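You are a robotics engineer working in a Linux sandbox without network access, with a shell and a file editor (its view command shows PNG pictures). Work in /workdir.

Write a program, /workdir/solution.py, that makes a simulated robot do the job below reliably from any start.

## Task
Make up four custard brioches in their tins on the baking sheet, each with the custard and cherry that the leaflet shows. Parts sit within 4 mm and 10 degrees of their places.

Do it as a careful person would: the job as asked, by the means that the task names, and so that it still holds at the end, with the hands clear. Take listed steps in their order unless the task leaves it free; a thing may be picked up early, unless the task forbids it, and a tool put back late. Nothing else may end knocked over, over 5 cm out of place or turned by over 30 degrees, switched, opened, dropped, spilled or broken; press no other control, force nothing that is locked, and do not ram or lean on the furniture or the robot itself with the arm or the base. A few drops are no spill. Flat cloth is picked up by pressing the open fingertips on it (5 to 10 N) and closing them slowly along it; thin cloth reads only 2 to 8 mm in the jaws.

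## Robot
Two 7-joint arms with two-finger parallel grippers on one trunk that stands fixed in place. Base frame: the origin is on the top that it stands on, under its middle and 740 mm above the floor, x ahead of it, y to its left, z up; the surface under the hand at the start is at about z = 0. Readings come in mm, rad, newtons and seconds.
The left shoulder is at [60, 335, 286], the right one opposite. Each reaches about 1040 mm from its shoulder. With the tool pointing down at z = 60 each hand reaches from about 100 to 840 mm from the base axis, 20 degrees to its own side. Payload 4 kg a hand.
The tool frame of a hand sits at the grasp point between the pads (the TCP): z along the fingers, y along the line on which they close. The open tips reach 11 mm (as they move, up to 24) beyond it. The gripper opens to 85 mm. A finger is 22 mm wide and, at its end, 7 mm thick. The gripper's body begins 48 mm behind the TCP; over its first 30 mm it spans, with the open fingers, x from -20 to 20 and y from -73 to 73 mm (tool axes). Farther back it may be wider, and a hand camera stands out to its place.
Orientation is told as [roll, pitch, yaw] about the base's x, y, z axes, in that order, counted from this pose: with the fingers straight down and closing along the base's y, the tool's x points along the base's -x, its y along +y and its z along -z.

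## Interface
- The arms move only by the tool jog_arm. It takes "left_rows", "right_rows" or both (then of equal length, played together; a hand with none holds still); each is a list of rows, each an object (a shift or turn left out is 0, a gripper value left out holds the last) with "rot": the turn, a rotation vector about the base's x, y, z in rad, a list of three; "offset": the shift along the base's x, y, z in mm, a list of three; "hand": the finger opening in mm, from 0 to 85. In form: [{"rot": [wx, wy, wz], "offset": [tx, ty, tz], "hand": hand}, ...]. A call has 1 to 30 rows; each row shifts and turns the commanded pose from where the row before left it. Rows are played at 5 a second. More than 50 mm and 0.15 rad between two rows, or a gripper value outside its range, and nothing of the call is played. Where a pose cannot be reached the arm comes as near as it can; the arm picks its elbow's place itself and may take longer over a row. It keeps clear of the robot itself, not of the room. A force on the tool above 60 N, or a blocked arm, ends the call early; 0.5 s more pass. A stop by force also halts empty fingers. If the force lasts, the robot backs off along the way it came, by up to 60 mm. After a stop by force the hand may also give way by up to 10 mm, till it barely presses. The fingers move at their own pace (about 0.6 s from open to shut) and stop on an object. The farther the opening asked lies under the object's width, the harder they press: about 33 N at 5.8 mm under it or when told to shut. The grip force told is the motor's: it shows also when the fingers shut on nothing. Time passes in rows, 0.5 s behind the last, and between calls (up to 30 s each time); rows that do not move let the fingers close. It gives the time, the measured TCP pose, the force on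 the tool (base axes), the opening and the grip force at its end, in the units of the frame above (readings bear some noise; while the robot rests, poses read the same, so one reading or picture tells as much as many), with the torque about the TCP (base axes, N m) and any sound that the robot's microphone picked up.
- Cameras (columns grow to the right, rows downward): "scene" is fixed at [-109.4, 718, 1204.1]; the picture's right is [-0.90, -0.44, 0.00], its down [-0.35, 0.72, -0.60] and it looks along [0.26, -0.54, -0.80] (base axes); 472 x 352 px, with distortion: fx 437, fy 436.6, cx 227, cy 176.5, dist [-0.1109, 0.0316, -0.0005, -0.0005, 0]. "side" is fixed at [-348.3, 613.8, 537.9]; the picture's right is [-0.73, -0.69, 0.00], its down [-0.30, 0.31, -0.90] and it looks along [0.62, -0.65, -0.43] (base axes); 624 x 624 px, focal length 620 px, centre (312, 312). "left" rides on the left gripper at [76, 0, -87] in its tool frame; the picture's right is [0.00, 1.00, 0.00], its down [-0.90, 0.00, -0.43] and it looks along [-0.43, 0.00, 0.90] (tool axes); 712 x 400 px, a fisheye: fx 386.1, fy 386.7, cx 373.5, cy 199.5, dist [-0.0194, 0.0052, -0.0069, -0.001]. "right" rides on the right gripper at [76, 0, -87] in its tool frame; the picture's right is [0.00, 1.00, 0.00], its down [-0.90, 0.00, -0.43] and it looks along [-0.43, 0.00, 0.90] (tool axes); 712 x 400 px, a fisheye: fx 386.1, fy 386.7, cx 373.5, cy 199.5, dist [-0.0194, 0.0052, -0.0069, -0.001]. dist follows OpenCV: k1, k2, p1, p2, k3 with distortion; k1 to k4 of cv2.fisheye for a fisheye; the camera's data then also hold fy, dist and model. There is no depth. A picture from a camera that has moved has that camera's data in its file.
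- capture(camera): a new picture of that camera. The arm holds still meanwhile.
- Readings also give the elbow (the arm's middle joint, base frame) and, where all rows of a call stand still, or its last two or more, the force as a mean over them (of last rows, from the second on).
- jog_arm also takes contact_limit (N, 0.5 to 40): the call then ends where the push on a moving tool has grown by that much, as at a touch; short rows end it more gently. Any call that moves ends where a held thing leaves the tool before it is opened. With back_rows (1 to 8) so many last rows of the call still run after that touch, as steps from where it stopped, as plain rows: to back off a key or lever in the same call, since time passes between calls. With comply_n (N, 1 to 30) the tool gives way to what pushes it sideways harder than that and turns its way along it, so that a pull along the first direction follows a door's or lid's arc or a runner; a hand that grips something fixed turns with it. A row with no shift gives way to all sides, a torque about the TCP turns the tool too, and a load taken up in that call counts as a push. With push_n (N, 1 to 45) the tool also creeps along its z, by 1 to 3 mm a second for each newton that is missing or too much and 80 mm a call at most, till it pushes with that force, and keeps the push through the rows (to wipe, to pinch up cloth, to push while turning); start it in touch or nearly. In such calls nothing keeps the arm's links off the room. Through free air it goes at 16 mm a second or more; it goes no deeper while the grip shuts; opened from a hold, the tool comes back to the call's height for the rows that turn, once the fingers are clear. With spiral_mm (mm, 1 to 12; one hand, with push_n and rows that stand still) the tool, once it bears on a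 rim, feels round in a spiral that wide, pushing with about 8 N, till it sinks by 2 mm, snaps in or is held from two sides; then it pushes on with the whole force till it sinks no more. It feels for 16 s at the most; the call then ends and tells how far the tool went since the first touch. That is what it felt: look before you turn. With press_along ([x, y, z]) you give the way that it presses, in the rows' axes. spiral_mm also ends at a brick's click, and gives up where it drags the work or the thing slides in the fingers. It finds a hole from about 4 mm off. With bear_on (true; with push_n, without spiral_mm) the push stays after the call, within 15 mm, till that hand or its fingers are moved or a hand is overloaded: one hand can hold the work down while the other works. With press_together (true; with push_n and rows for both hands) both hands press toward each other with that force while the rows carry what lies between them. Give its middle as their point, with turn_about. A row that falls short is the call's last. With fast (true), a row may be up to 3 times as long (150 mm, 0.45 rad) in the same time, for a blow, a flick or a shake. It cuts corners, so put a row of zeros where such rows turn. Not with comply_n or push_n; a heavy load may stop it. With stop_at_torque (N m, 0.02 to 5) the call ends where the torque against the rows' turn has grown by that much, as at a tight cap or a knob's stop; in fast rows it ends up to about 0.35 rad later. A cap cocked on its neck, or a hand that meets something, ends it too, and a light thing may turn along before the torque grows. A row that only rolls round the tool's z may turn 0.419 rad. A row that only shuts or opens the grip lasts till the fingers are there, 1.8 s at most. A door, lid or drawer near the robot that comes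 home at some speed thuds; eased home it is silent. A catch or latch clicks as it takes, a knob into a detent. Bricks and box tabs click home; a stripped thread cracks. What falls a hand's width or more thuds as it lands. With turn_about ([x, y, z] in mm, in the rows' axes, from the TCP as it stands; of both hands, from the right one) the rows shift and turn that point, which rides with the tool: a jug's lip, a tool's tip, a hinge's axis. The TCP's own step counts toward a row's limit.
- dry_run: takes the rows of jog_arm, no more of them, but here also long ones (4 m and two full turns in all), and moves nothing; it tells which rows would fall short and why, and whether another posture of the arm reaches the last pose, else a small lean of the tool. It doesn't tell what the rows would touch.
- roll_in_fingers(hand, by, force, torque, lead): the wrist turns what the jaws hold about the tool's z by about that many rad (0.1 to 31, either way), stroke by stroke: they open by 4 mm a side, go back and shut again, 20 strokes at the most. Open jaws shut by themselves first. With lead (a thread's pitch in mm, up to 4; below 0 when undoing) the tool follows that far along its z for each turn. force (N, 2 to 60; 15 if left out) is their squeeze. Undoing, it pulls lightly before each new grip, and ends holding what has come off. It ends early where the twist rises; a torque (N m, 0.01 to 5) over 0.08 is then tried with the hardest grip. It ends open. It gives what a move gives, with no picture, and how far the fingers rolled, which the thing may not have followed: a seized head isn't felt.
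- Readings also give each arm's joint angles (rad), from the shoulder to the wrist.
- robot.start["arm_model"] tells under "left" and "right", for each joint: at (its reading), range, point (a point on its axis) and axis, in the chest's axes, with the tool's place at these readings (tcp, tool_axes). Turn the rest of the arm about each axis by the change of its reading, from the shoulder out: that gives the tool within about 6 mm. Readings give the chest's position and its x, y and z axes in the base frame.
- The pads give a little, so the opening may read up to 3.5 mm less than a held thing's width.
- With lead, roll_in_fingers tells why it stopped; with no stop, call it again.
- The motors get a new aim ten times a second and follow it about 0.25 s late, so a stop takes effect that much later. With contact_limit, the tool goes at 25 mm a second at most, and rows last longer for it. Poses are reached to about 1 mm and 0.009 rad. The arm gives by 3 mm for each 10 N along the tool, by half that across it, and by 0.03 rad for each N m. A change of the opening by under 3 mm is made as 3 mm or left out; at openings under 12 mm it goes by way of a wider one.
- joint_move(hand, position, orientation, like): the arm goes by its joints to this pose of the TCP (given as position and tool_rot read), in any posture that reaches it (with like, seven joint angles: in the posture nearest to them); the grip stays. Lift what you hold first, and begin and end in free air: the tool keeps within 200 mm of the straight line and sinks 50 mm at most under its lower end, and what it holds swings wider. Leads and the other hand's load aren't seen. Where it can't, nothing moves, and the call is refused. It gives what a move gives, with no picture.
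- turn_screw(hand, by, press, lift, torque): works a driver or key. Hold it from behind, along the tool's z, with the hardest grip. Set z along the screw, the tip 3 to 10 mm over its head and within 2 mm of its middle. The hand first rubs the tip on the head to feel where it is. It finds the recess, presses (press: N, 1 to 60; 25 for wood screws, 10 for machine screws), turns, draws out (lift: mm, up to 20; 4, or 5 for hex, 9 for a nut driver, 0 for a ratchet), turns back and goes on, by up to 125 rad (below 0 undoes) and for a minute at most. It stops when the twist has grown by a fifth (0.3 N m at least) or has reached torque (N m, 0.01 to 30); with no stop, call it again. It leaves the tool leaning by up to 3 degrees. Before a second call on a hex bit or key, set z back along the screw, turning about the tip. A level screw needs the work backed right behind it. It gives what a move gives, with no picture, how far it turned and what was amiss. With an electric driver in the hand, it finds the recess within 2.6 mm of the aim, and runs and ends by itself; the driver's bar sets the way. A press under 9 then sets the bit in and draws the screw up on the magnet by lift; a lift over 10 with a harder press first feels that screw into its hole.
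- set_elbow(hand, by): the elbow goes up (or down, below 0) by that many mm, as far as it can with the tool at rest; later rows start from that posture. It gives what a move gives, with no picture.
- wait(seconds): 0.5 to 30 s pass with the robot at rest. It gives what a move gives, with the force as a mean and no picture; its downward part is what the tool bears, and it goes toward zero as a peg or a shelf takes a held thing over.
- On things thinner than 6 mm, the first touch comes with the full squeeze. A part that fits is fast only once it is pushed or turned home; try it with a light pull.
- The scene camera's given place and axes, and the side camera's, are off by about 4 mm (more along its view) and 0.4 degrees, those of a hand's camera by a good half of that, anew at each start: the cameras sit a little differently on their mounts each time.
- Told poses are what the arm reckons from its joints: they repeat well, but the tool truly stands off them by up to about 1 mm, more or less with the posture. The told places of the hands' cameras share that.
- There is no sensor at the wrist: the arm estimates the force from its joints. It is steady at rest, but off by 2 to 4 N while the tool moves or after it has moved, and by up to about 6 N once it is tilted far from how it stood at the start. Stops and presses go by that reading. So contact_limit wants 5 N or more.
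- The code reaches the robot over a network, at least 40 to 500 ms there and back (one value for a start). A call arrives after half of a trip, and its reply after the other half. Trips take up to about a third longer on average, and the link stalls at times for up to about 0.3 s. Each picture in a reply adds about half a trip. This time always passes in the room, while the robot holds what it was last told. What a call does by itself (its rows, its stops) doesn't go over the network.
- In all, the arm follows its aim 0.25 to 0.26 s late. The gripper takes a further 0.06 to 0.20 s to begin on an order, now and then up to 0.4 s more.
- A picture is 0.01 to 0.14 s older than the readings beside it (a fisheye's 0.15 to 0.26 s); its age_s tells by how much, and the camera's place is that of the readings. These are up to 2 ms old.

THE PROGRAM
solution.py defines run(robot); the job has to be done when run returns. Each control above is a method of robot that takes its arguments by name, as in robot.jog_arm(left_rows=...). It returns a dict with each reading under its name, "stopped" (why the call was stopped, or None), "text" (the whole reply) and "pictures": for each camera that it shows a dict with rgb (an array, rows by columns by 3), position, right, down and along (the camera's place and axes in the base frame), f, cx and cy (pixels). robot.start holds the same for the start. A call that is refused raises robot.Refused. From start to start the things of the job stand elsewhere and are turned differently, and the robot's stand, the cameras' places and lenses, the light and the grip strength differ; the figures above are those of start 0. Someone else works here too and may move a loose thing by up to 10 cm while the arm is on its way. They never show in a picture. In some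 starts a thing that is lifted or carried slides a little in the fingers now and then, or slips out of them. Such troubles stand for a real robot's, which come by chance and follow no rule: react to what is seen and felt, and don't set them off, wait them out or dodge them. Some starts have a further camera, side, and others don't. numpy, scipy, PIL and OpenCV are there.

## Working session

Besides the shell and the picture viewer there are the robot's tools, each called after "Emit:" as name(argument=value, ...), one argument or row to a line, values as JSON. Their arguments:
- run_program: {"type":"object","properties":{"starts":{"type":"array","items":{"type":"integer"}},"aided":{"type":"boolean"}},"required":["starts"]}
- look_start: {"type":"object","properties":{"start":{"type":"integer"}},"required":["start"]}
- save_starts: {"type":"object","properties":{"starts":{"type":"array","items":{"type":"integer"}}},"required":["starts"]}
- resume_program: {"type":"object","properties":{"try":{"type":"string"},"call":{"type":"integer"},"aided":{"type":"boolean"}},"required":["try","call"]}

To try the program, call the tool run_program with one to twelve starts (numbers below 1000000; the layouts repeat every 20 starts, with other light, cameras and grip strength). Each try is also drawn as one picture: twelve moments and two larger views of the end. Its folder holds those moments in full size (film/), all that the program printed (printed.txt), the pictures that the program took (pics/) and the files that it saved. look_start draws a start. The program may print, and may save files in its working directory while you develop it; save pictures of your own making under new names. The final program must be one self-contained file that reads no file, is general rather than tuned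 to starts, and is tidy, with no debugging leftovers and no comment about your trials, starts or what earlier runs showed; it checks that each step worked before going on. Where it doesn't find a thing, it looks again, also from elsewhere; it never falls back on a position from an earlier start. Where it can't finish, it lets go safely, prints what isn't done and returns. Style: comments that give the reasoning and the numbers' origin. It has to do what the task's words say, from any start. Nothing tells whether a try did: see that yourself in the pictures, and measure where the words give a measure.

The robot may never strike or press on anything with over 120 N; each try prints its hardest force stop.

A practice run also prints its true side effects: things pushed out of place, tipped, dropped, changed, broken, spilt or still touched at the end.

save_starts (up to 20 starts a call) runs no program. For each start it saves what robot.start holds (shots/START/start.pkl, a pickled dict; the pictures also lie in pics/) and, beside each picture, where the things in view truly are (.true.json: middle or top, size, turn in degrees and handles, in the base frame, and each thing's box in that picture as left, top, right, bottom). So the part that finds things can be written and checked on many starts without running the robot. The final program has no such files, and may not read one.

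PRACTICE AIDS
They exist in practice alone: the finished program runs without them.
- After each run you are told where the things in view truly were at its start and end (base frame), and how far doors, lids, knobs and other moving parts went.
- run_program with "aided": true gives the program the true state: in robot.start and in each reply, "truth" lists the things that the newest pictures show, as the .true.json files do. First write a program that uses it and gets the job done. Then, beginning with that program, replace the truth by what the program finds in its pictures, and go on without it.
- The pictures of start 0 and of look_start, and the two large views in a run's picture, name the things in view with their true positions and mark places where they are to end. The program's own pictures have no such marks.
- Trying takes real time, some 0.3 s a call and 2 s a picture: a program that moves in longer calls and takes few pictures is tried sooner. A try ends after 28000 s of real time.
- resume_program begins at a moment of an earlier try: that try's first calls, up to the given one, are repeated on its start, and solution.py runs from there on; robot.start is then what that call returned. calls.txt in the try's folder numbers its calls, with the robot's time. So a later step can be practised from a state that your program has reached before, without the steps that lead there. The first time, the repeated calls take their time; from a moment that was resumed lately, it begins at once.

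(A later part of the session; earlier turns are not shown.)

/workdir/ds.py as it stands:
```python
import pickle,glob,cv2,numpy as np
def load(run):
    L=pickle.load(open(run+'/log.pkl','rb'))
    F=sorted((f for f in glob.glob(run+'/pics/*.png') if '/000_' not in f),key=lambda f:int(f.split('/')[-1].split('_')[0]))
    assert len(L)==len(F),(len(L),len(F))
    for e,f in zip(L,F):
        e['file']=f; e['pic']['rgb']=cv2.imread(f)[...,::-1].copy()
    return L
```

```bash
cd /workdir && cat src/e_arm.py src/f_plan.py
```

```text
# ---------------------------------------------------------------------------------------- the arms
#
# A pose is (x, y, z, yaw, pitch) of the TCP. With no roll the jaws always close along a level line,
# so whatever they hold can be tipped by the pitch alone. Pitch above 0 brings the camera uppermost.

WRIST, UPPER_ARM, FOREARM = 309.5, 420.8, 314.3  # from robot.start["arm_model"]


class Setback(Exception):
    """A step has not worked; the job takes stock and tries again."""


def attitude(pose):
    c, s, cp, sp = np.cos(pose[3]), np.sin(pose[3]), np.cos(pose[4]), np.sin(pose[4])
    return np.array([[c * cp, -s, c * sp], [s * cp, c, s * sp], [-sp, 0, cp]]) @ DOWN_AXES


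def pose_with(local, point, yaw, pitch):
    """The pose that puts this point of the tool frame at that point of the room."""
    pose = np.array([0, 0, 0, yaw, pitch], float)
    pose[:3] = point - attitude(pose) @ local
    return pose


def shifted(pose, by):
    return pose + [*by, 0, 0]


def apart(a, b, any_turn=False):
    """The distance between two poses, with 0.01 rad counting as 1 mm."""
    yaw = wrap(a[3] - b[3]) if any_turn else a[3] - b[3]
    return np.linalg.norm([*(a - b)[:3], 100 * yaw, 100 * (a[4] - b[4])])


def spaced(poses, step):
    """The line through these poses in rows of at most `step` mm and 0.13 rad, the first left out."""
    rows = []
    for a, b in zip(poses, poses[1:]):
        count = int(np.ceil(max(np.linalg.norm((b - a)[:3]) / step, np.linalg.norm((b - a)[3:]) / 0.13, 1)))
        rows += list(np.linspace(a, b, count + 1)[1:])
    return rows


class Arm:
    def __init__(self, robot, readings, name):
        self.robot, self.readings, self.name = robot, readings, name
        self.side = 1 if name == "left" else -1
        self.shoulder = SHOULDER * [1, self.side, 1]
        self.rest = np.array([340, 570 * self.side, 200, 0.5 * self.side, 0])  # out of the other's way
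        self.lens = Lens(np.zeros(6), np.zeros(2))
        self.yaw = 0.0  # the yaw last asked for: readings alone don't tell a half turn from its opposite

    def reading(self, what):
        return np.array(self.readings[f"{self.name}_{what}"], float)

    @property
    def axes(self):
        return Rotation.from_euler("xyz", self.reading("tool_rot")).as_matrix() @ DOWN_AXES

    @property
    def pose(self):
        axes = self.axes
        yaw = self.yaw + wrap(heading_of(axes[:, 1]) - np.pi / 2 - self.yaw)
        return np.array([*self.reading("position"), yaw, np.arctan2(axes[2, 0], -axes[2, 2])])

    @property
    def opening(self):
        return float(np.clip(self.reading("grip_width"), 0, 85))

    @property
    def grips(self):
        return self.reading("grip_force") > 0.6  # empty jaws that have stopped read 0.3 N at most

    @property
    def resting(self):
        return np.linalg.norm((self.pose - self.rest)[:3]) < 30

    @property
    def elbow_out(self):
        """The posture that `reaches` describes: upper arm leaning forward, elbow to the outside."""
        joints = self.reading("joint angles")
        return joints[1] > 0.1 and joints[2] < 0.2

    def wrist(self, pose):
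        return pose[:3] - WRIST * attitude(pose)[:, 2] - self.shoulder

    def reaches(self, pose):
        """A quick estimate, to sort out poses before dry_run is asked."""
        wrist = self.wrist(pose)
        span = np.linalg.norm(wrist)
        if not 252 < span < 708:  # the elbow's range, with a little to spare
            return False
        # Were the upper arm to pass the vertical, the shoulder would spin round onto its stop.
        rise = np.arcsin(wrist[2] / span) + np.arccos((UPPER_ARM ** 2 + span ** 2 - FOREARM ** 2) / (2 * UPPER_ARM * span))
        # The last joint leaves about 1 rad of turn inward from the arm's heading and 5 outward.
        return rise < 1.48 and -1.0 < self.side * (pose[3] - heading_of(wrist)) < 5.0

    def strain(self, pose):
        """A cost for being near the ends of the elbow's and the last joint's ranges."""
        wrist = self.wrist(pose)
        twist = self.side * (pose[3] - heading_of(wrist))
        return ramp(abs(np.linalg.norm(wrist) - 480), 160, 230) + 0.06 * (twist - 0.6) ** 2 + ramp(twist, -0.3, -1.0)

    def across(self, start, goal):
        """Poses from one to the other. The wrist goes straight, but bends out round the shoulder."""
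        a, b = self.wrist(start)[:2], self.wrist(goal)[:2]
        nearest = min(np.linalg.norm(a), np.linalg.norm(b), 320)
        count = int(max(np.linalg.norm(b - a) / 30, np.linalg.norm((goal - start)[:3]) / 30,
                        np.linalg.norm((goal - start)[3:]) / 0.12)) + 2
        poses = np.linspace(start, goal, count)
        for pose, wrist in zip(poses, np.linspace(a, b, count)):
            pose[:2] += wrist * max(1, nearest / np.linalg.norm(wrist)) - self.wrist(pose)[:2]
        return poses

    def rows(self, poses):
        """Rows count from the pose as read, so that what was missed before is made up."""
        rows, at, axes = [], self.reading("position"), self.axes
        for pose in poses:
            turned = attitude(pose)
            rows.append({"offset": (pose[:3] - at).tolist(),
                         "rot": Rotation.from_matrix(turned @ axes.T).as_rotvec().tolist()})
            at, axes = pose[:3], turned
        return rows

    def jog(self, rows, **options):
        self.readings.update(self.robot.jog_arm(**{f"{self.name}_rows": rows}, **options))
        return self.readings["stopped"]

    def can_follow(self, *legs):
        """Ask the robot, with the 30 rows that it takes spread over these lists of poses."""
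        some = [leg[k] for leg in legs
                for k in np.unique(np.linspace(len(leg) - 1, 0, 30 // len(legs)).round().astype(int))]
        try:
            return "fall short" not in self.robot.dry_run(**{f"{self.name}_rows": self.rows(some)})["text"]
        except self.robot.Refused:
            return False

    def follow(self, poses, step=40, opening=None, **options):
        """Go through these poses and come to rest. Tells whether the last one was reached."""
        ahead, false_alarms = spaced([self.pose, *poses, poses[-1]], step), 0
        while ahead:
            now = ahead[:26]
            rows = self.rows(spaced([self.pose, now[0]], step + 8) + now[1:])[:30]
            if opening is not None:
                rows[0]["hand"] = float(opening)
            stopped = self.jog(rows, **options)
            if stopped:
                now = now[:1 + np.argmin([apart(self.pose, pose, any_turn=True) for pose in now])]
            self.yaw, ahead = now[-1][3], ahead[len(now):]
            if stopped:
                # A grip of a few newtons is now and then taken for none, while the thing is still there.
                false_alarms += 1
                if "left the tool" not in stopped or not self.grips or false_alarms > 5:
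                    return False
                ahead = ahead or [poses[-1]]
            elif apart(self.pose, now[-1]) > 12:
                return False
        return True

    def trim(self, pose):
        """Take out the last millimetre that a long move leaves."""
        for _ in range(2):
            if np.linalg.norm((self.pose - pose)[:3]) > 0.4:
                self.follow([pose])

    def set_opening(self, opening):
        self.jog([{"hand": float(opening)}, {}])

    def look(self):
        picture = self.robot.capture(camera=self.name)["pictures"][self.name]
        return View(picture, self.reading("position"), self.axes, self.opening, self.lens)

    def turn_elbow_out(self):
        """From the resting pose, which is well clear of everything, change to the usual posture."""
        like = [-1.5, 0.8, -1.3, 2.0, 0.8, 1.2, 2.1]  # the joints at the resting pose in that posture
        try:
            self.readings.update(self.robot.joint_move(hand=self.name, position=self.rest[:3].tolist(),
                                                       orientation=[0.0, 0.0, float(self.rest[3])], like=like))
            self.yaw = self.rest[3]
        except self.robot.Refused:
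            pass  # the other postures work too, with less reach


# ---------------------------------------------------------------------------------------- planning

TRAVEL_FLOOR = 62.0  # nothing of the hand or its load travels lower: 10 over the tallest loose part
MOST_PITCH = 0.95  # beyond this the hand's body comes down on the board


@dataclass
class Stance:
    """An arm's pose at a part that it takes or leaves."""
    arm: Arm
    pose: np.ndarray
    opening: float  # with which the fingers come or go
    load: Part  # the part, in the tool frame
    cost: float


def best_first(stances, examine, patience):
    """Stances, cheapest first. `examine` adds to a cost or rejects; it is run on as few as possible."""
    queue = [(stance.cost, k, False, stance) for k, stance in enumerate(stances)]
    heapq.heapify(queue)
    while queue:
        _, k, examined, stance = heapq.heappop(queue)
        if examined:
            yield stance
        elif patience > 0:
            patience -= 1
            stance = examine(stance)
            if stance:
                heapq.heappush(queue, (stance.cost, k, True, stance))


def pitch_cost(pitch):
    return (pitch / (0.5 if pitch > 0 else 0.42)) ** 2  # pitched below 0, the camera hangs low


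def leaving_pitches(load, seating):
    """The pitches at which a held part may be let go, each with its cost."""
    kind = load.kind
    if kind is CHERRY:
        return [(pitch, pitch_cost(pitch)) for pitch in (0.0, 0.2, 0.4)]
    tilts = [(0.0, 0.0)]
    if not seating:
        # If one turn of the wrist can't stand it up, it is laid on its side in the open, at a high
        # cost. From just past level (1.65 rad) every part still falls onto its side.
        others = (kind.rights / 2, 0.3), (kind.rights, 1.2), (kind.lying, 10.0), (1.65, 11.0)
        tilts += [(sign * tilt, cost) for tilt, cost in others for sign in (-1, 1)]
    elif abs(load.axis[1]) > 0.12:  # it leans toward one pad, which no pitch makes up for
        return []
    pitches = [(wrap(np.arctan2(load.axis[0], -load.axis[2]) + tilt), cost) for tilt, cost in tilts]
    return [(pitch, cost + pitch_cost(pitch)) for pitch, cost in pitches if abs(pitch) < MOST_PITCH]


class Planner:
    """Finds grips, releases, viewpoints and routes that have room and are within reach."""

    def __init__(self, scene, arms):
        self.scene, self.arms = scene, arms

    @staticmethod
    def bulk(pose, opening, load=None):
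        """Points all over the hand and its load, and the extra room that each is given."""
        points, extra = hand_cloud(round(opening))
        if load:
            points, extra = np.vstack([points, load.cloud()]), np.append(extra, np.zeros(len(load.kind.cloud)))
        return pose[:3] + points @ attitude(pose).T, extra

    def room(self, pose, opening, load=None, ignore=()):
        return self.scene.gap(*self.bulk(pose, opening, load), ignore)

    def aloft(self, pose, opening, load=None, room=3.0):
        """The pose raised to where the hand could sink by 10 mm and still have this room, or None."""
        points, extra = self.bulk(pose, opening, load)
        least = max(TRAVEL_FLOOR - np.min(points[:, 2] - extra), 0)
        ignore = [self.scene.held]
        for rise in least + np.arange(0, 130, 6):
            if self.scene.gap(points + (rise - 10) * UP, extra, ignore) > room:
                return shifted(pose, rise * UP)
        return None

    def route(self, arm, start, goal, opening, load=None):
        """Poses from above the start to above the goal, as low as is safe; None if there is no way."""
        # Where turning on the way would swing the hand into something, it turns over the board's middle.
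        middle = [self.scene.board.centre[0], (start[1] + goal[1]) / 2, max(start[2], goal[2])]
        for stations in ([start, goal], [start, np.append(middle, start[3:]), np.append(middle, goal[3:]), goal]):
            poses = []
            for pose in np.vstack([arm.across(a, b) for a, b in zip(stations, stations[1:])]):
                # Start and goal may be tight; away from them more room is asked for, as corners get cut.
                room = np.clip(0.2 * min(apart(pose, start), apart(pose, goal)), 2, 8)
                poses.append(self.aloft(pose, opening, load, room))
                if poses[-1] is None:
                    break
            else:
                poses = np.array(poses)
                heights = np.pad(poses[:, 2], 1, mode="edge")
                poses[1:-1, 2] = np.max([heights[1:-3], heights[2:-2], heights[3:-1]], axis=0)
                if all(arm.reaches(pose) for pose in poses[1:]):
                    return list(poses)
        return None

    def settle(self, stance, part, rises):
        """The stance, raised by the least of `rises` that frees the fingers, if the way up from it is clear."""
        def free(rise):
            return all(self.room(shifted(stance.pose, rise * UP), opening, ignore=[part]) > 1.2
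                       for opening in (stance.load.kind.squeeze, stance.opening))

        if not free(rises[-1]):
            return None
        rise = next(filter(free, rises[:-1]), rises[-1])
        column = [shifted(stance.pose, (rise + height) * UP) for height in (9, 20, 35, 55)]
        room = min(self.room(above, stance.opening) for above in column)
        if room < 3 or not stance.arm.reaches(column[-1]):
            return None
        return replace(stance, pose=shifted(stance.pose, rise * UP),
                       cost=stance.cost + 0.1 * (rise - rises[0]) + (max(10 - room, 0) / 5) ** 2)

    @staticmethod
    def openings(kind):
        """Open jaws leave 13 mm a side if they can, else 6; each with its cost."""
        return [(min(2 * (kind.radius + spare), 85), cost) for spare, cost in ((13, 0.0), (6, 0.3))]

    def grips(self, part, place, seating, busy):
        """Ways to take a part, best first, each good for seating it at `place` or else for putting it aside."""
        kind = part.kind
        # A tilted part can only be righted by jaws that close square to its tilt.
        tilted = kind is not CHERRY and np.hypot(*part.axis[:2]) > 0.08
        yaws = heading_of(part.axis) + np.arange(-2, 3) * np.pi if tilted else np.arange(-24, 25) * np.pi / 12
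        # Where on the pads it is pinched: across them, up from their tips, and what that costs.
        pinches = [(0, kind.bite, 0.2), (0, kind.bite / 2, 1.0)]
        if not seating:
            pinches += [(0, kind.bite + 3, 0.0), (-6, kind.bite, 1.5), (6, kind.bite, 1.5)]
        stances = []
        for yaw, pitch, (across, bite, shallow) in itertools.product(yaws, np.arange(-6, 7) * 0.15, pinches):
            pose = pose_with([across, 0, tip_reach(kind.squeeze) - bite], part.centre + kind.girth * part.axis, yaw, pitch)
            arms = [arm for arm in self.arms if arm.reaches(pose)]
            load = arms and part.in_frame(pose[:3], attitude(pose))
            ahead = [cost for _, cost in leaving_pitches(load, seating)] if arms else []
            for arm, (opening, narrow) in itertools.product(arms, self.openings(kind) if ahead else []):
                # Stay with the arm at work, and near its present turn, unless there is a reason not to.
                change = 0.03 * abs(yaw - arm.pose[3]) if arm is busy else 0.3
                stances.append(Stance(arm, pose, opening, load,
                                      pitch_cost(pitch) + min(ahead) + arm.strain(pose) + shallow + narrow + change))
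        spots = [] if seating else self.spots(part, place)

        def examine(grip):
            grip = self.settle(grip, part, [0.0])
            release = grip and next(self.releases(grip, place if seating else None, spots, part), None)
            foreseen = release and min(cost for _, cost in leaving_pitches(grip.load, seating))
            return release and replace(grip, cost=grip.cost + release.cost - foreseen)

        return best_first(stances, examine, 400)

    def releases(self, grip, place, spots, part=None, first_yaw=0.0):
        """Ways to let go of what this grip holds, best first: at `place` if given, else on one of the spots."""
        arm, load, kind = grip.arm, grip.load, grip.load.kind
        stances = []
        for (pitch, leaning), yaw in itertools.product(leaving_pitches(load, bool(place)),
                                                       first_yaw + np.arange(-12, 13) * np.pi / 6):
            depth = kind.depth(attitude([0, 0, 0, yaw, pitch]) @ load.axis) if kind is not CHERRY else kind.half
            for centre, remote in [(place.centre, 0.0)] if place else [(s + depth * UP, c) for s, c in spots]:
                pose = pose_with(load.centre, centre, yaw, pitch)
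                if arm.reaches(pose):
                    cost = leaning + remote + arm.strain(pose) + 0.1 * abs(yaw - grip.pose[3])
                    stances += [Stance(arm, pose, opening, load, cost + narrow) for opening, narrow in self.openings(kind)]
        # Half a millimetre keeps it from being pressed down; a drop of up to 4 mm does it no harm.
        return best_first(stances, lambda stance: self.settle(stance, part, np.arange(0.5, 4.1, 0.5)), 40)

    def spots(self, part, place):
        """Free spots on the board from which one arm could take this part on to its place, with costs."""
        board, radius = self.scene.board, part.kind.radius
        grid = itertools.product(*(np.arange(55 - half, half - 55, 15) for half in board.half), [BOARD_TOP])
        points = board.centre + np.array(list(grid)) @ board.axes.T
        free = np.min([self.scene.sheet.outside(points)] + [np.linalg.norm((points - p.centre)[:, :2], axis=1) - p.kind.radius
                                                             for p in self.scene.loose if p is not part], axis=0) - radius
        costs = np.linalg.norm(points - part.centre, axis=1) / 400 + ramp(free, 60, 20)

        def handy(arm, point):
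            return 300 < np.linalg.norm(arm.wrist(np.array([*point[:2], 60, 0, 0]))) < 690

        spots = []
        for k in np.argsort(costs):
            if (len(spots) < 10 and free[k] > 20 and all(np.linalg.norm(points[k] - s) > 50 for s, _ in spots)
                    and any(handy(arm, points[k]) and handy(arm, place.centre) for arm in self.arms)):
                spots.append((points[k], costs[k]))
        return spots

    def viewpoints(self, point, distance, aside, busy):
        """Poses that show this point in mid-picture, or from `aside` mm to its side; best first."""
        aim = CAMERA_AT + distance * CAMERA_ALONG + [0, aside, 0]
        stances = []
        for arm, yaw, pitch in itertools.product(self.arms, np.arange(-8, 9) * np.pi / 8, (0.0, 0.2, 0.4, 0.6, 0.8)):
            pose = pose_with(aim, point, yaw, pitch)
            if arm.reaches(pose):
                change = 0.3 * abs(yaw - arm.pose[3]) if arm is busy else 1.0
                stances.append(Stance(arm, pose, 85.0, None, arm.strain(pose) + 2 * abs(pitch - 0.2) + change))

        def examine(stance):
            pose = self.aloft(stance.pose, stance.opening, room=8.0)
            if pose is None or not stance.arm.reaches(pose):
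                return None
            return replace(stance, pose=pose, cost=stance.cost + (pose[2] - stance.pose[2]) / 40)

        return best_first(stances, examine, 40)
```

```bash
cd /workdir && cat src/g_job.py src/x_log.py src/x_trace.py
```

```text
# ----------------------------------------------------------------------------------------- the job

# Rows of survey poses for the left hand (x, z, pitch, the y's); the right hand keeps 630 mm to its
# right. From each the camera sees about 350 x 500 mm of the table, so together they overlap on all
# that the arms can reach. The second set is for another try from elsewhere.
SURVEYS = [[(442, 227, 0.25, (50, 260, 470)), (271, 219, 0.445, (470, 260, 50))],
           [(410, 190, 0.2, (10, 160, 400, 600)), (300, 190, 0.55, (600, 400, 160, 10))]]
TOUCH = 7.0  # N: the least that ends a descent without the force reading's drift doing so
TRIES = 8  # moves spent on one part before it is given up


class Job:
    def __init__(self, robot):
        self.robot, self.readings = robot, dict(robot.start)
        self.arms = [Arm(robot, self.readings, name) for name in ("left", "right")]
        self.arm = self.arms[0]  # the one at work; the other one rests
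        self.scene = Scene()
        self.planner = Planner(self.scene, self.arms)
        self.grip = None  # the stance in which the held part was taken, with that part as it now sits
        self.sighted = None  # the held part as the camera last made it out, in the tool frame
        self.surveys = itertools.cycle(SURVEYS)

    # ---- moving

    @property
    def load(self):
        return self.grip and self.grip.load

    def move(self, poses, **options):
        arrived = self.arm.follow(poses, **options)
        if self.grip and not self.arm.grips:
            self.let_go()
            raise Setback("the part has slipped out of the fingers")
        return arrived

    def rise(self):
        above = self.planner.aloft(self.arm.pose, self.arm.opening, self.load, room=2.0)
        above = shifted(self.arm.pose, 50 * UP) if above is None else above
        if apart(above, self.arm.pose) > 2:
            self.move([above], step=15)

    def travel(self, goal, opening=None):
        """Go to a pose above `goal`: first straight up, then across."""
        arm = self.arm
        widest = max(opening or 0, arm.opening)
        route = self.planner.route(arm, arm.pose, goal, widest, self.load)
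        if route is None:
            raise Setback("there is no clear way")
        if route[0][2] > arm.pose[2] + 4:
            self.move(route[:1], step=15)
        if not self.move(route[1:], opening=opening):
            raise Setback("the arm didn't get there")

    def park(self):
        arm = self.arm
        if not arm.resting:
            try:
                self.travel(arm.rest, 85.0)
            except Setback:  # high up and over the board's middle, any turn is free
                high = np.array([330, arm.pose[1], 220, *arm.pose[3:]])
                arm.follow([shifted(arm.pose, 60 * UP), high, arm.rest], opening=85.0)
        if not arm.elbow_out:
            arm.turn_elbow_out()

    def choose(self, stances):
        """The first of these stances that the robot confirms it can get to; its arm takes over the work."""
        for stance in itertools.islice(stances, 12):
            if stance.arm is not self.arm:
                self.park()
                self.arm = stance.arm
            opening = self.arm.opening if self.grip else max(stance.opening, self.arm.opening)
            route = self.planner.route(self.arm, self.arm.pose, stance.pose, opening, self.load)
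            if route and self.arm.can_follow(route + [stance.pose]):
                return stance
        return None

    # ---- looking

    def look(self):
        view = self.arm.look()
        self.scene.held = self.load and self.load.out_of_frame(view.tool_at, view.tool_axes)
        return view

    def look_around(self, point, distance=190):
        """Views of this point from three places side by side, as far as they can be reached."""
        views = []
        for aside in (-70, 0, 70):
            stance = self.choose(self.planner.viewpoints(point, distance, aside, self.arm))
            if stance:
                self.travel(stance.pose, stance.opening)
                views.append(self.look())
        if not views:
            raise Setback("there is nowhere to look from")
        return views

    def sweep(self, left, right):
        """Move both hands at once, high over the table."""
        count = max(len(spaced([arm.pose, goal], 45)) for arm, goal in zip(self.arms, (left, right)))
        rows = {}
        for arm, goal in zip(self.arms, (left, right)):
            rows[f"{arm.name}_rows"] = arm.rows([*np.linspace(arm.pose, goal, count + 1)[1:], goal])
            rows[f"{arm.name}_rows"][0]["hand"] = 85.0
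            arm.yaw = goal[3]
        self.readings.update(self.robot.jog_arm(**rows))

    def survey(self):
        """Picture the whole table with both cameras and find everything on it. Tells whether it could."""
        views = {arm: [] for arm in self.arms}
        for x, z, pitch, ys in next(self.surveys):
            for y in ys:
                self.sweep(np.array([x, y, z, 0, pitch]), np.array([x, y - 630, z, 0, pitch]))
                for arm in self.arms:
                    views[arm].append(arm.look())
        self.sweep(*(arm.rest for arm in self.arms))
        for arm, own in views.items():
            if not arm.lens.mount.any():
                arm.lens = calibrate(own)
                for view in own:
                    view.correct(arm.lens)
        views = sum(views.values(), [])
        if not self.scene.find_furniture(views):
            return False
        self.scene.loose = []
        self.scene.search(views, self.scene.board.centre, np.inf)
        return True

    def check_sheet(self):
        """Look the sheet over, and take out of the stacks what isn't in its place. Tells whether all was."""
        scene = self.scene
        views = self.look_around(scene.sheet.centre + 40 * UP, 240)
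        if scene.refit_sheet(views, (5, 3, 2, 1.5)) < FOUND:
            self.park()
            self.survey()
            views = self.look_around(scene.sheet.centre + 40 * UP, 240)
        count = sum(map(len, scene.stacks))
        for k, stack in enumerate(scene.stacks):
            if stack and not scene.check_top(k, views):
                close = self.look_around(stack[-1].centre)
                while stack and not scene.check_top(k, close):
                    stack.pop()
        scene.refresh(views, scene.sheet.centre, 200)
        return count == sum(map(len, scene.stacks))

    def examine(self, part):
        """Work out from close by just how a part lies."""
        views = self.look_around(part.centre)
        self.scene.refresh(views, part.centre, 80)
        found = part in self.scene.loose and self.scene.identify(part.colour, part.centre, views, [part])
        if found and found.score > part.score - 0.03:
            part.take_over(found)
        part.tell_ends(views)

    def measure_load(self, view):
        """Follow any slide in the fingers. Only changes are used, as those are free of the model's errors."""
        before, at, axes = self.sighted, view.tool_at, view.tool_axes
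        guess = before.out_of_frame(at, axes)
        now = self.scene.fit(guess, [view], near(guess, 4, 0.25), (7, 5, 4, 3, 2, 1.5, 1.5, 1), [self.scene.held])
        self.sighted = now = now.in_frame(at, axes)
        if min(now.score, before.score) > FOUND:
            load = self.load
            load.centre = load.centre + now.centre - before.centre
            if load.kind is not CHERRY:
                load.axis = unit(load.axis + now.axis - before.axis)
            self.scene.held = load.out_of_frame(at, axes)

    # ---- taking and leaving

    def take(self, part, place, seating):
        """Grip a loose part and lift it. Tells whether it is held so that it can go straight to its place."""
        scene, examined, seen = self.scene, False, False
        for _ in range(5):
            if not part.stands and not examined:
                self.examine(part)
                examined, seen = True, False
            if part not in scene.loose:
                raise Setback(f"the {part} isn't where it was")
            grip = self.choose(self.planner.grips(part, place, True, self.arm)) if seating and part.stands else None
            direct = grip is not None
            grip = grip or self.choose(self.planner.grips(part, place, False, self.arm))
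            if grip is None:
                raise Setback(f"there is no way to grip the {part}")
            above = self.planner.aloft(grip.pose, grip.opening, room=2.0)
            # What the camera saw from within this distance is as good as what it would see from there.
            if seen and apart(self.arm.pose, above) < 25:
                self.travel(grip.pose, grip.opening)
                self.close_on(part, grip)
                return direct
            self.travel(grip.pose, grip.opening)
            view = self.look()
            scene.refresh([view], part.centre, 80)
            if not examined:
                part.tell_ends([view])
            seen = True
        raise Setback(f"the {part} looks different each time")

    def close_on(self, part, grip):
        arm = self.arm
        if not arm.follow([grip.pose], step=10, contact_limit=TOUCH):
            raise Setback(f"the fingers met something beside the {part}")
        arm.trim(grip.pose)
        arm.set_opening(part.kind.squeeze)
        if not arm.grips:
            arm.set_opening(grip.opening)
            raise Setback(f"the fingers didn't get hold of the {part}")
        self.scene.loose.remove(part)
        load = part.in_frame(arm.reading("position"), arm.axes)
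        load.centre[1] = 0.0  # the jaws have centred it
        self.grip = replace(grip, load=load)
        self.sighted = load.moved(load.centre, load.axis)
        self.sighted.score = 0.0  # nothing to compare the first sighting with
        self.measure_load(self.look())
        self.rise()

    def let_go(self):
        self.grip = self.scene.held = None

    def releases(self, k, seating):
        scene, load = self.scene, self.load
        place = scene.place(k, load.colour)
        if not seating:
            here = load.out_of_frame(self.arm.reading("position"), self.arm.axes)
            return self.planner.releases(self.grip, None, self.planner.spots(here, place))
        if scene.stacks[k]:
            # Aim at the hollow as it is, but up to 1 mm toward the ring, so that offsets don't add up.
            off = (scene.stacks[k][-1].centre - place.centre) * [1, 1, 0]
            place.centre += off - unit(off) * min(np.linalg.norm(off), 1.0)
        # A tin's twelve flutes go square to the sheet. Jaws on two crests read 57.4, across flats 55.8.
        flutes = np.pi / 12 if load.kind is TIN and self.arm.opening < 56.6 else 0.0
        return self.planner.releases(self.grip, place, [], first_yaw=scene.sheet.heading + flutes)

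    def leave(self, k, seating):
        """Set the held part into its seat on ring k, or else on a free spot. Tells whether it was seated."""
        scene, arm, looked_at = self.scene, self.arm, None
        for _ in range(5):
            release = self.choose(self.releases(k, True)) if seating else None
            seating = release is not None
            release = release or self.choose(self.releases(k, False))
            if release is None:
                raise Setback(f"there is nowhere to put the {self.load}")
            part = self.load.out_of_frame(release.pose[:3], attitude(release.pose))
            if looked_at is not None and np.linalg.norm(part.centre - looked_at) < 25:
                self.set_down(release)
                break
            # From 40 mm past it, the camera looks steeply down on the place, clear of what is held.
            above = self.planner.aloft(release.pose, arm.opening, self.load)
            past = shifted(release.pose if above is None else above, 40 * level(release.pose[3]))
            route = self.planner.route(arm, arm.pose, past, arm.opening, self.load)
            self.travel(past if route and arm.can_follow(route) else release.pose)
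            view, looked_at = self.look(), part.centre
            self.measure_load(view)
            if seating:
                on_sheet = scene.refit_sheet([view], (4, 3, 2, 1.5)) > FOUND
                if not (scene.check_top(k, [view]) if scene.stacks[k] else on_sheet):
                    raise Setback(f"the seat for the {self.load} isn't as it was")
            else:
                scene.refresh([view], part.centre, 80)
        else:
            raise Setback(f"the place for the {self.load} looks different each time")
        if seating:
            scene.stacks[k].append(scene.place(k, part.colour))
        else:
            kind = part.kind
            tilt = 0.0 if part.tilt < kind.rights + 0.1 or kind is CHERRY else kind.lying
            axis = np.cos(tilt) * UP + np.sin(tilt) * level(heading_of(part.axis))
            scene.loose.append(part.moved([*part.centre[:2], BOARD_TOP + kind.depth(axis)], axis))
        self.rise()
        if seating and not scene.check_top(k, [self.look()]):
            raise Setback(f"the {part} doesn't sit right")
        return seating

    def set_down(self, release):
        self.travel(release.pose)
        self.arm.trim(np.array([*release.pose[:2], self.arm.pose[2], *release.pose[3:]]))
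        # A touch within the last 4 mm is the part reaching its seat early, after a slide in the fingers.
        if not self.move([release.pose], step=10, contact_limit=TOUCH) and apart(self.arm.pose, release.pose) > 4:
            raise Setback(f"the {self.load} met something on its way down")
        self.arm.set_opening(release.opening)
        self.let_go()

    # ---- the order of work

    def advance(self, k):
        """One move toward the next part on ring k: seat it, stand it up, or clear a stray off the sheet."""
        scene = self.scene
        colour = RECIPES[k][len(scene.stacks[k])]
        place = scene.place(k, colour)
        strays = [p for p in scene.loose if scene.sheet.outside(p.centre) < 0]
        parts = strays or [p for p in scene.loose if p.colour == colour]
        if not parts:
            self.park()
            self.survey()
            return
        # Those that stand go first, which leaves more room for standing the others up.
        part = min(parts, key=lambda p: (p.colour == colour, p.score < PLAIN[p.colour] - 0.1, not p.stands,
                                         np.linalg.norm(p.centre - place.centre)))
        self.leave(k, self.take(part, place, part.colour == colour and len(strays) < 2))

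    def recover(self, k):
        """After a setback: free the hand, then see how things stand where it happened."""
        scene = self.scene
        self.rise()
        point = self.arm.pose[:3] * [1, 1, 0] + 25 * UP
        if self.grip:
            self.leave(k, False)
        if scene.sheet.outside(point) < 40:
            self.check_sheet()
        else:
            scene.refresh(self.look_around(point, 230), point, 200)

    def work(self):
        for self.arm in self.arms:
            if not self.arm.elbow_out:
                self.arm.follow([self.arm.rest])
                self.arm.turn_elbow_out()
        if not any(self.survey() for _ in range(3)):
            return
        stacks, tries, troubled = self.scene.stacks, dict.fromkeys(itertools.product(range(4), repeat=2), 0), False
        for _ in range(4 * len(tries) + 2 * TRIES):
            # The leaflet's order: all tins, all dough, all custard, all cherries, each the silver ones first.
            due = [(layer, k) for (layer, k), count in tries.items() if len(stacks[k]) == layer and count < TRIES]
            try:
                if troubled:
                    self.recover(due[0][1] if due else 0)
                elif not due:
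                    if self.check_sheet():
                        return
                else:
                    tries[due[0]] += 1
                    if not self.arm.elbow_out:
                        self.park()
                    self.advance(due[0][1])
                troubled = False
            except Setback as setback:
                print(f"Taking stock: {setback}.")
                troubled = bool(self.grip) or not troubled

    def finish(self):
        """Leave nothing in the fingers, take the hands away and tell what is missing."""
        if self.grip:
            self.arm.follow([shifted(self.arm.pose, -(self.arm.pose[2] - 10) * UP)], step=10, contact_limit=TOUCH)
            self.arm.set_opening(self.grip.opening)
            self.let_go()
        if self.scene.sheet:
            self.park()
        lacking = [f"{Part(colour, UP, UP)} on ring {k + 1}"
                   for k, (recipe, stack) in enumerate(zip(RECIPES, self.scene.stacks)) for colour in recipe[len(stack):]]
        print("Not done: " + ", ".join(lacking) + "." if lacking else "All four brioches are made up.")


def run(robot):
    job = Job(robot)
    try:
        job.work()
    except robot.Refused as refusal:
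        print(f"The robot refused a call: {refusal}")
    finally:
        job.finish()


# ======================= dev only =======================
import pickle, time, traceback
LOGF=open('log.txt','w')
def log(*a):
    print(*a,file=LOGF); LOGF.flush()
def rr(v,n=1): return np.round(np.array(v,float),n).tolist()
class Proxy:
    def __init__(s,robot):
        s.r=robot; s.start=robot.start; s.Refused=robot.Refused; s.last=dict(robot.start); s.log=[]; s.truth=robot.start.get('truth'); s.n=0; s.tag=''
    def __getattr__(s,name):
        f=getattr(s.r,name)
        def g(**k):
            s.n+=1
            try: r=f(**k)
            except s.Refused as e:
                log('   REFUSED',name,e); raise
            if name=='capture':
                h=k['camera'];p=r['pictures'][h]; s.truth=r.get('truth')
                s.log.append({'cam':h,'tag':s.tag,'n':s.n,'pic':{a:v for a,v in p.items() if a!='rgb'},'r':{a:v for a,v in s.last.items() if a not in('pictures','text','truth','arm_model')},'truth':r.get('truth'),'pose':np.zeros(5)})
                pickle.dump(s.log,open('log.pkl','wb'))
            elif name=='dry_run':
                if 'fall short' in r['text']: log('   #%d dry:'%s.n,r['text'][:200])
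            else:
                s.last.update(r)
                extra=[l for l in r['text'].split('\n') if 'sound' in l.lower() or 'heard' in l.lower() or 'short' in l.lower()]
                if r['stopped'] or extra: log('   #%d %s STOP'%(s.n,name),r['stopped'],extra)
            return r
        return g

_run=run
_P=None
def _fmt(x):
    if isinstance(x,Part): return '%s@%s t%d az%d s%.2f'%(x,rr(x.centre),np.degrees(x.tilt),np.degrees(heading_of(x.axis)),x.score)
    if isinstance(x,Stance): return '%s %s o%d c%.1f'%(x.arm.name,rr(x.pose,2),x.opening,x.cost)
    if isinstance(x,np.ndarray): return str(rr(x,2))
    if isinstance(x,(list,tuple)): return '[%d]'%len(x)
    if isinstance(x,float): return '%.2f'%x
    if isinstance(x,(View,)) or hasattr(x,'__next__'): return ''
    return str(x)
_depth=[0]
def _trace(cls,name,after=None,enter=True,tag=False):
    f=getattr(cls,name)
    def g(self,*a,**k):
        if enter: log(' '*_depth[0]+'#%d t%.0f %s'%(_P.n,_P.last['time_s'],name),*[_fmt(x) for x in a])
        old=_P.tag
        if tag: _P.tag=name
        _depth[0]+=1
        try: r=f(self,*a,**k)
        except Setback as e:
            if not getattr(e,'logged',0): log(' '*_depth[0]+'!! SETBACK',e); e.logged=1
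            raise
        finally: _depth[0]-=1; _P.tag=old
        if after: log(' '*_depth[0]+' %s ->'%name,after(self,r,*a))
        return r
    setattr(cls,name,g)
def _true(p):
    T=[t for t in (_P.truth or []) if p.kind.name.split()[0] in t['name'] and (p.kind is DOUGH or p.colour in t['name'])]
    if not T: return ''
    t=min(T,key=lambda t:np.linalg.norm(np.array(t['centre'])-p.centre))
    return ' [true err %s tilt %d]'%(rr(p.centre-t['centre']),t['tilt'])
for _n in('advance','recover','check_sheet','park','leave','finish'): _trace(Job,_n,tag=True)
_trace(Job,'survey',lambda s,r:str(r)+''.join('\n      '+_fmt(p) for p in s.scene.loose),tag=True)
_trace(Job,'take',tag=True)
_trace(Job,'examine',lambda s,r,p:_fmt(p)+_true(p),tag=True)
_trace(Job,'close_on',lambda s,r,p,g:'w%.1f f%.1f'%(s.arm.opening,s.arm.reading('grip_force')),tag=True)
_trace(Job,'set_down',lambda s,r,g:'miss %s'%rr(s.arm.pose-g.pose,2),tag=True)
_trace(Job,'measure_load',lambda s,r,v:'load %s %s seen %s %s s%.2f w%.1f f%.1f'%(rr(s.load.centre),rr(s.load.axis,2),rr(s.sighted.centre),rr(s.sighted.axis,2),s.sighted.score,s.arm.opening,s.arm.reading('grip_force'))+_true(s.scene.held),enter=False)
_trace(Scene,'refresh',lambda s,r,v,pt,rad:'; '.join(_fmt(p)+_true(p) for p in s.loose if np.linalg.norm((p.centre-pt)[:2])<rad)+' lacking '+str({c:s.lacking(c) for c in KINDS if s.lacking(c)}),enter=False)
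_trace(Scene,'refit_sheet',lambda s,r,*a:'%.2f %s %.1f'%(r,rr(s.sheet.centre[:2]),np.degrees(s.sheet.heading)),enter=False)
_fits=[]
_fit=Scene.fit
def _fit2(s,*a,**k):
    r=_fit(s,*a,**k); _fits.append(r); del _fits[:-2]; return r
Scene.fit=_fit2
_trace(Scene,'check_top',lambda s,r,k,v:'%s %s n%d off %s s%.2f tilt %.1f s%.2f'%(r,_fits[0],len(v),rr((_fits[0].centre-s.ring(k))[:2]),_fits[0].score,np.degrees(_fits[1].tilt),_fits[1].score)+_true(_fits[0]),enter=False)
_trace(Part,'dimple',lambda s,r,v:'%s %.2f'%(s,r),enter=False)
def run(robot):
    global _P
    _P=Proxy(robot)
    try: _run(_P)
    except BaseException:
        log(traceback.format_exc()); raise
    finally:
        log('END calls',_P.n,'pics',len(_P.log),'time',_P.last['time_s'],'cpu',time.process_time())
```

```bash
cd /workdir && cat src/x_base.py src/x_grip7.py dev.py mos.py; cat tab.txt | head -50
```

```text
import numpy as np, pickle, time
from scipy.spatial.transform import Rotation as Rot
DOWN=np.diag([-1.,1,-1])
SH={'left':np.array([60,335,286.]),'right':np.array([60,-335,286.])}
def att(yaw,pitch): return Rot.from_euler('xyz',[0,pitch,yaw]).as_matrix()@DOWN
def ext(w): return 24.2-57.15+np.sqrt(57.15**2-(w/2-5.3)**2)
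class Bot:
    def __init__(s,robot):
        s.robot=robot; s.r=robot.start; s.truth=robot.start.get('truth'); s.log=[]
        s.pose={};s.R={}
        for h in SH:
            s.pose[h]=np.r_[s.r[h+'_position'],0,0]; s.R[h]=s.meas(h)[1]
    def meas(s,h): return np.array(s.r[h+'_position']),Rot.from_euler('xyz',s.r[h+'_tool_rot']).as_matrix()@DOWN
    def rows(s,h,ways,step=45,turn=0.14,n=None):
        a=s.pose[h];R=s.R[h];out=[]
        for b in ways:
            b=np.array(b,float);d=b-a
            k=n or int(max(1,np.ceil(np.linalg.norm(d[:3])/step),np.ceil(np.linalg.norm(d[3:])/turn)))
            for i in range(1,k+1):
                q=a+d*i/k;Rn=att(q[3],q[4])
                out.append({'rot':[float(v) for v in Rot.from_matrix(Rn@R.T).as_rotvec()],'offset':[float(v) for v in d[:3]/k]});R=Rn
            a=b
        return out
    def dry(s,h,ways):
        r=s.robot.dry_run(**{h+'_rows':s.rows(h,ways,400,0.7)})
        s.why=r['text']; return 'every row' in r['text']
    def say(s,h,tag):
        r=s.r; print(tag,h,r[h+'_position'],r[h+'_tool_rot'],r['stopped'],r['time_s'],'w',r[h+'_grip_width'],'f',r[h+'_grip_force'],r[h+'_wrist_force'],[k+str(v) for k,v in r.items() if 'sound' in k or 'hear' in k])
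    def go(s,h,ways,hand=None,step=45,tag=None,settle=0,**k):
        rows=s.rows(h,ways,step)+[{}]*settle
        if hand is not None: rows[0]['hand']=hand
        for i in range(0,len(rows),30):
            s.r=s.robot.jog_arm(**{h+'_rows':rows[i:i+30]},**k)
            if s.r['stopped']: break
        s.pose[h]=np.array(ways[-1],float); s.R[h]=att(*ways[-1][3:])
        p,R=s.meas(h)
        if s.r['stopped'] or np.linalg.norm(p-s.pose[h][:3])>4:
            s.say(h,'!!short of %s'%np.round(ways[-1],2)); s.pose[h][:3]=p; s.R[h]=R
            return False
        if tag: s.say(h,tag)
        return True
    def both(s,l,r):
        n=max(len(s.rows('left',[l])),len(s.rows('right',[r])))
        s.r=s.robot.jog_arm(left_rows=s.rows('left',[l],n=n)+[{}],right_rows=s.rows('right',[r],n=n)+[{}])
        for h,q in (('left',l),('right',r)):
            s.pose[h]=np.array(q,float);s.R[h]=att(*q[3:])
            if np.linalg.norm(s.meas(h)[0]-q[:3])>4: s.say(h,'!!short of %s'%q); s.pose[h][:3],s.R[h]=s.meas(h)
    def grip(s,h,w,tag=None):
        s.r=s.robot.jog_arm(**{h+'_rows':[{'hand':float(w)},{}]})
        if s.r['stopped']: s.pose[h][:3],s.R[h]=s.meas(h)
        if tag: s.say(h,tag)
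    def trim(s,h):
        for _ in range(3):
            e=s.pose[h][:3]-s.meas(h)[0]
            if np.linalg.norm(e[:2])<0.5: break
            s.r=s.robot.jog_arm(**{h+'_rows':[{'offset':[float(v) for v in e]}]})
    def cap(s,h,tag=''):
        r=s.robot.capture(camera=h); s.truth=r.get('truth',s.truth)
        p=r['pictures'][h]
        s.log.append({'cam':h,'tag':tag,'pic':{k:v for k,v in p.items() if k!='rgb'},'r':{k:v for k,v in s.r.items() if k not in('pictures','text','truth','arm_model')},'truth':r.get('truth'),'pose':s.pose.get(h,np.zeros(5)).copy()})
        pickle.dump(s.log,open('log.pkl','wb'))
        return p
def reach_ok(h,q):
    w=np.array(q[:3])-309.5*att(q[3],q[4])[:,2]
    return 250<np.linalg.norm(w-SH[h])<715
PARK={'left':[330,480,260,0,0],'right':[330,-540,260,0,0]}
PARK={'left':[330,480,260,0,0],'right':[330,-540,260,0,0]}
def run(robot):
    b=Bot(robot); out=open('log.txt','w')
    def P_(*a,**k): print(*a,file=out,flush=True,**k)
    T=[t for t in b.truth if t['tilt']<5 and 'sheet' not in t['name'] and 200<t['centre'][0]<495 and t['centre'][2]>19]
    b.both(PARK['left'],PARK['right'])
    def J(h,ws,mv=0):
        t0=b.r['time_s']; b.r=r=robot.jog_arm(**{h+'_rows':[{'hand':float(w),'offset':[0,0,mv*(-1)**i]} for i,w in enumerate(ws)]})
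        d=r['time_s']-t0
        return '%.1f/%.1f%s%s'%(r[h+'_grip_width'],r[h+'_grip_force'],'S' if r['stopped'] else '','(%.1f)'%d if d>1.75 else '')
    def W(h,s=0.5):
        a=b.r[h+'_grip_width'],b.r[h+'_grip_force']
        b.r=r=robot.wait(seconds=s); c=r[h+'_grip_width'],r[h+'_grip_force']
        return '>%.1f/%.1f'%c if abs(a[0]-c[0])>0.9 or abs(a[1]-c[1])>2 else ''
    plan={'vanilla':[(29,[23.2,24.7],.6),(44,[23.2,24.7],.6)],'chocolate':[(44,[23.2,24.7],0),(29,[23.2,24.7],.6)],
          'dough':[(53,[44,45.5],.6),(70,[44,45.5],.6)],'red':[(23,[17,18.5],.6),(38,[17,18.5],.6)]}
    for key,variants in plan.items():
        for t,v in zip([t for t in T if key in t['name'].split()],variants):
            x,y,z=t['centre']; h='left' if y>-50 else 'right'; op={'dough':74,'red':44}.get(key,51)
            gz={'dough':57.3,'red':40.8}.get(key,47.3)
            ps=[p for p in np.arange(0,0.8,0.05) if reach_ok(h,[x,y,gz,0,p])]
            if not ps: continue
            pitch=ps[0]; back=-att(0,pitch)[:,2]
            def P(dz): return [*(np.array([x,y,z])+back*(gz-z)+[0,0,dz]),0,pitch]
            b.go(h,[[*b.pose[h][:2],160,0,0],P(110),P(45)],hand=op,settle=1); b.cap(h,'hover')
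            u=min([u for u in b.truth if u['name']==t['name']],key=lambda u:np.linalg.norm(np.subtract(u['centre'],t['centre'])))
            if np.linalg.norm(np.subtract(u['centre'],t['centre']))<3:
                b.go(h,[P(45),P(0)],step=15);b.trim(h)
                P_(key,v,end=':  ')
                for rep in range(16):
                    J(h,[v[0]])
                    P_(J(h,v[1],v[2])+W(h),end=' ')
                    b.r=robot.jog_arm(**{h+'_rows':[{'hand':float(op)},{},{},{'offset':[0,1.2*(-1)**rep*(1 if rep else 0.5),0]}]})
                P_()
            b.pose[h][:3],b.R[h]=b.meas(h)
            b.go(h,[P(100),PARK[h]])
import ds,glob,cv2,numpy as np,pickle,time
src=''.join(open(f).read() for f in sorted(glob.glob('/workdir/src/[a-w]_*.py')))
import os
if not os.path.exists('/workdir/lib.py') or open('/workdir/lib.py').read()!=src: open('/workdir/lib.py','w').write(src)
from lib import *
def tool(e):
    h=e['cam'];r=e['r'];return np.array(r[h+'_position']),Rotation.from_euler('xyz',r[h+'_tool_rot']).as_matrix()@DOWN_AXES,r[h+'_grip_width']
def views(run,verbose=False,keep=None):
    L=[e for e in ds.load(run) if e['cam'] in('left','right')];M={}
    Z=Lens(np.zeros(6),np.zeros(2))
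    for h in ('left','right'):
        M[h]=calibrate([View(e['pic'],*tool(e),Z) for e in [e for e in L if e['cam']==h and tool(e)[2]>60][:6]])
        if verbose: print(run[-7:],h,(M[h].mount*[1,1,1,1e3,1e3,1e3]).round(1),M[h].cast.round(2))
    if keep: L=[e for e in L if keep(e)]
    for e in L: e['v']=View(e['pic'],*tool(e),M[e['cam']])
    return L
def draw(v,edges,im=None,S=1,col=(0,255,0)):
    if im is None: im=cv2.resize(v.picture['rgb'][...,::-1],None,fx=S,fy=S,interpolation=cv2.INTER_CUBIC)
    for u in v.project(edges): cv2.circle(im,tuple(((u+0.5)*S).astype(int)),1,col,-1)
    return im
def sheetpic(ims,cols,out):
    ims=list(ims)
    while len(ims)%cols: ims.append(ims[0]*0)
    cv2.imwrite(out,np.vstack([np.hstack(ims[i:i+cols]) for i in range(0,len(ims),cols)]))
import sys,cv2,numpy as np,os
def mosaic(files,cols,out,scale=1.0,flip=True):
    ims=[]
    for f in files:
        im=cv2.imread(f)
        if flip and ('left' in f or 'right' in f): im=im[::-1,::-1].copy()
        im=cv2.resize(im,None,fx=scale,fy=scale,interpolation=cv2.INTER_CUBIC if scale>1 else cv2.INTER_AREA)
        cv2.putText(im,os.path.basename(f)[:-4],(5,im.shape[0]-8),0,0.5,(0,255,255),1)
        ims.append(im)
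    H=max(i.shape[0] for i in ims);W=max(i.shape[1] for i in ims)
    ims=[cv2.copyMakeBorder(i,0,H-i.shape[0],0,W-i.shape[1],0) for i in ims]
    while len(ims)%cols: ims.append(np.zeros_like(ims[0]))
    cv2.imwrite(out,np.vstack([np.hstack(ims[r:r+cols]) for r in range(0,len(ims),cols)]))
if __name__=='__main__':
    mosaic(sys.argv[4:],int(sys.argv[2]),sys.argv[1],float(sys.argv[3]))
== start 0 ['scene', 'right', 'left', 'side'] [443.2, 122.1, 326.3] [458.5, -292.4, 325.4] [0.0, -0.0, 285.7] 16
    black fluted tin [385.0, 245.0, 25.0] [58.0, 58.0, 25.0] 153.0 0 [12.0, 37.0]
    black fluted tin [505.0, 180.0, 25.0] [58.0, 58.0, 25.0] -53.0 0 [12.0, 37.0]
    green candied cherry [240.0, -280.0, 21.0] [19.0, 19.0, 17.0] -90.0 0 [12.0, 29.0]
    hollowed dough ball [185.0, 147.0, 32.0] [49.0, 49.0, 40.0] 7.0 0 [12.0, 52.0]
    hollowed dough ball [276.0, -401.0, 32.0] [49.0, 49.0, 40.0] -122.0 0 [12.0, 52.0]
    hollowed dough ball [461.0, -552.0, 32.0] [49.0, 49.0, 40.0] 157.0 0 [12.0, 52.0]
    hollowed dough ball [476.0, 275.0, 32.0] [49.0, 49.0, 40.0] -15.0 0 [12.0, 52.0]
    red candied cherry [240.0, -345.0, 21.0] [19.0, 19.0, 17.0] -90.0 0 [12.0, 29.0]
    red candied cherry [300.0, -280.0, 21.0] [19.0, 19.0, 17.0] -90.0 0 [12.0, 29.0]
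    ringed baking sheet [345.0, -100.0, 19.0] [220.0, 220.0, 13.0] -90.0 0 [12.0, 25.0]
    set chocolate custard [348.0, -417.0, 23.0] [26.0, 26.0, 22.0] -135.0 0 [12.0, 34.0]
    set chocolate custard [368.0, -354.0, 23.0] [26.0, 26.0, 22.0] 28.0 0 [12.0, 34.0]
    set vanilla custard [465.0, -245.0, 23.0] [26.0, 26.0, 22.0] -80.0 0 [12.0, 34.0]
    set vanilla custard [470.0, -344.0, 23.0] [26.0, 26.0, 22.0] -46.0 0 [12.0, 34.0]
    silver fluted tin [165.0, 40.0, 19.0] [58.0, 58.0, 25.0] -173.0 26 [-7.0, 44.0]
    silver fluted tin [270.0, 357.0, 25.0] [58.0, 58.0, 25.0] -177.0 0 [12.0, 37.0]
== start 1 ['scene', 'right', 'left', 'side'] [445.0, 114.6, 282.5] [498.1, -380.5, 250.5] [-0.1, -0.1, 285.7] 16
    black fluted tin [201.0, 327.0, 25.0] [58.0, 58.0, 25.0] -89.0 0 [12.0, 37.0]
    black fluted tin [522.0, 236.0, 20.0] [58.0, 58.0, 25.0] -38.0 65 [-17.0, 58.0]
    green candied cherry [223.0, -272.0, 21.0] [19.0, 19.0, 17.0] -91.0 0 [12.0, 29.0]
    hollowed dough ball [312.0, -472.0, 32.0] [49.0, 49.0, 40.0] 37.0 0 [12.0, 52.0]
    hollowed dough ball [317.0, 307.0, 32.0] [49.0, 49.0, 40.0] -109.0 0 [12.0, 52.0]
    hollowed dough ball [474.0, 155.0, 32.0] [49.0, 49.0, 40.0] 97.0 0 [12.0, 52.0]
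    hollowed dough ball [484.0, -435.0, 32.0] [49.0, 49.0, 40.0] 56.0 0 [12.0, 52.0]
    red candied cherry [222.0, -337.0, 21.0] [19.0, 19.0, 17.0] -91.0 0 [12.0, 29.0]
    red candied cherry [283.0, -273.0, 21.0] [19.0, 19.0, 17.0] -91.0 0 [12.0, 29.0]
    ringed baking sheet [331.0, -94.0, 19.0] [220.0, 220.0, 13.0] -91.0 0 [12.0, 25.0]
    set chocolate custard [287.0, -584.0, 13.0] [26.0, 26.0, 22.0] -175.0 90 [-3.0, 29.0]
    set chocolate custard [361.0, -341.0, 23.0] [26.0, 26.0, 22.0] -114.0 0 [12.0, 34.0]
    set vanilla custard [235.0, -408.0, 23.0] [26.0, 26.0, 22.0] -110.0 0 [12.0, 34.0]
    set vanilla custard [488.0, -65.0, 23.0] [26.0, 26.0, 22.0] -7.0 0 [12.0, 34.0]
    silver fluted tin [176.0, 214.0, 25.0] [58.0, 58.0, 25.0] 11.0 0 [12.0, 37.0]
    silver fluted tin [419.0, 353.0, 25.0] [58.0, 58.0, 25.0] -58.0 0 [12.0, 37.0]
== start 2 ['scene', 'right', 'left', 'side'] [539.7, 64.0, 345.5] [441.3, -401.2, 251.3] [0.1, -0.1, 285.6] 16
    black fluted tin [237.0, 85.0, 25.0] [58.0, 58.0, 25.0] -62.0 0 [12.0, 37.0]
    black fluted tin [397.0, 275.0, 25.0] [58.0, 58.0, 25.0] 139.0 0 [12.0, 37.0]
    green candied cherry [240.0, -280.0, 21.0] [19.0, 19.0, 17.0] -90.0 0 [12.0, 29.0]
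    hollowed dough ball [220.0, -494.0, 32.0] [49.0, 49.0, 40.0] -79.0 0 [12.0, 52.0]
    hollowed dough ball [303.0, -547.0, 32.0] [49.0, 49.0, 40.0] -106.0 0 [12.0, 52.0]
    hollowed dough ball [366.0, 386.0, 22.0] [49.0, 49.0, 40.0] 118.0 62 [-14.0, 58.0]
    hollowed dough ball [498.0, 194.0, 32.0] [49.0, 49.0, 40.0] -5.0 0 [12.0, 52.0]
    red candied cherry [240.0, -345.0, 21.0] [19.0, 19.0, 17.0] -90.0 0 [12.0, 29.0]
    red candied cherry [300.0, -280.0, 21.0] [19.0, 19.0, 17.0] -90.0 0 [12.0, 29.0]
    ringed baking sheet [345.0, -100.0, 19.0] [220.0, 220.0, 13.0] -90.0 0 [12.0, 25.0]
    set chocolate custard [183.0, -305.0, 23.0] [26.0, 26.0, 22.0] 46.0 0 [12.0, 34.0]
    set chocolate custard [372.0, -331.0, 23.0] [26.0, 26.0, 22.0] -130.0 0 [12.0, 34.0]
    set vanilla custard [490.0, -73.0, 23.0] [26.0, 26.0, 22.0] -18.0 0 [12.0, 34.0]
    set vanilla custard [509.0, -375.0, 23.0] [26.0, 26.0, 22.0] 72.0 0 [12.0, 34.0]
    silver fluted tin [167.0, -39.0, 19.0] [58.0, 58.0, 25.0] 109.0 28 [-10.0, 48.0]
```

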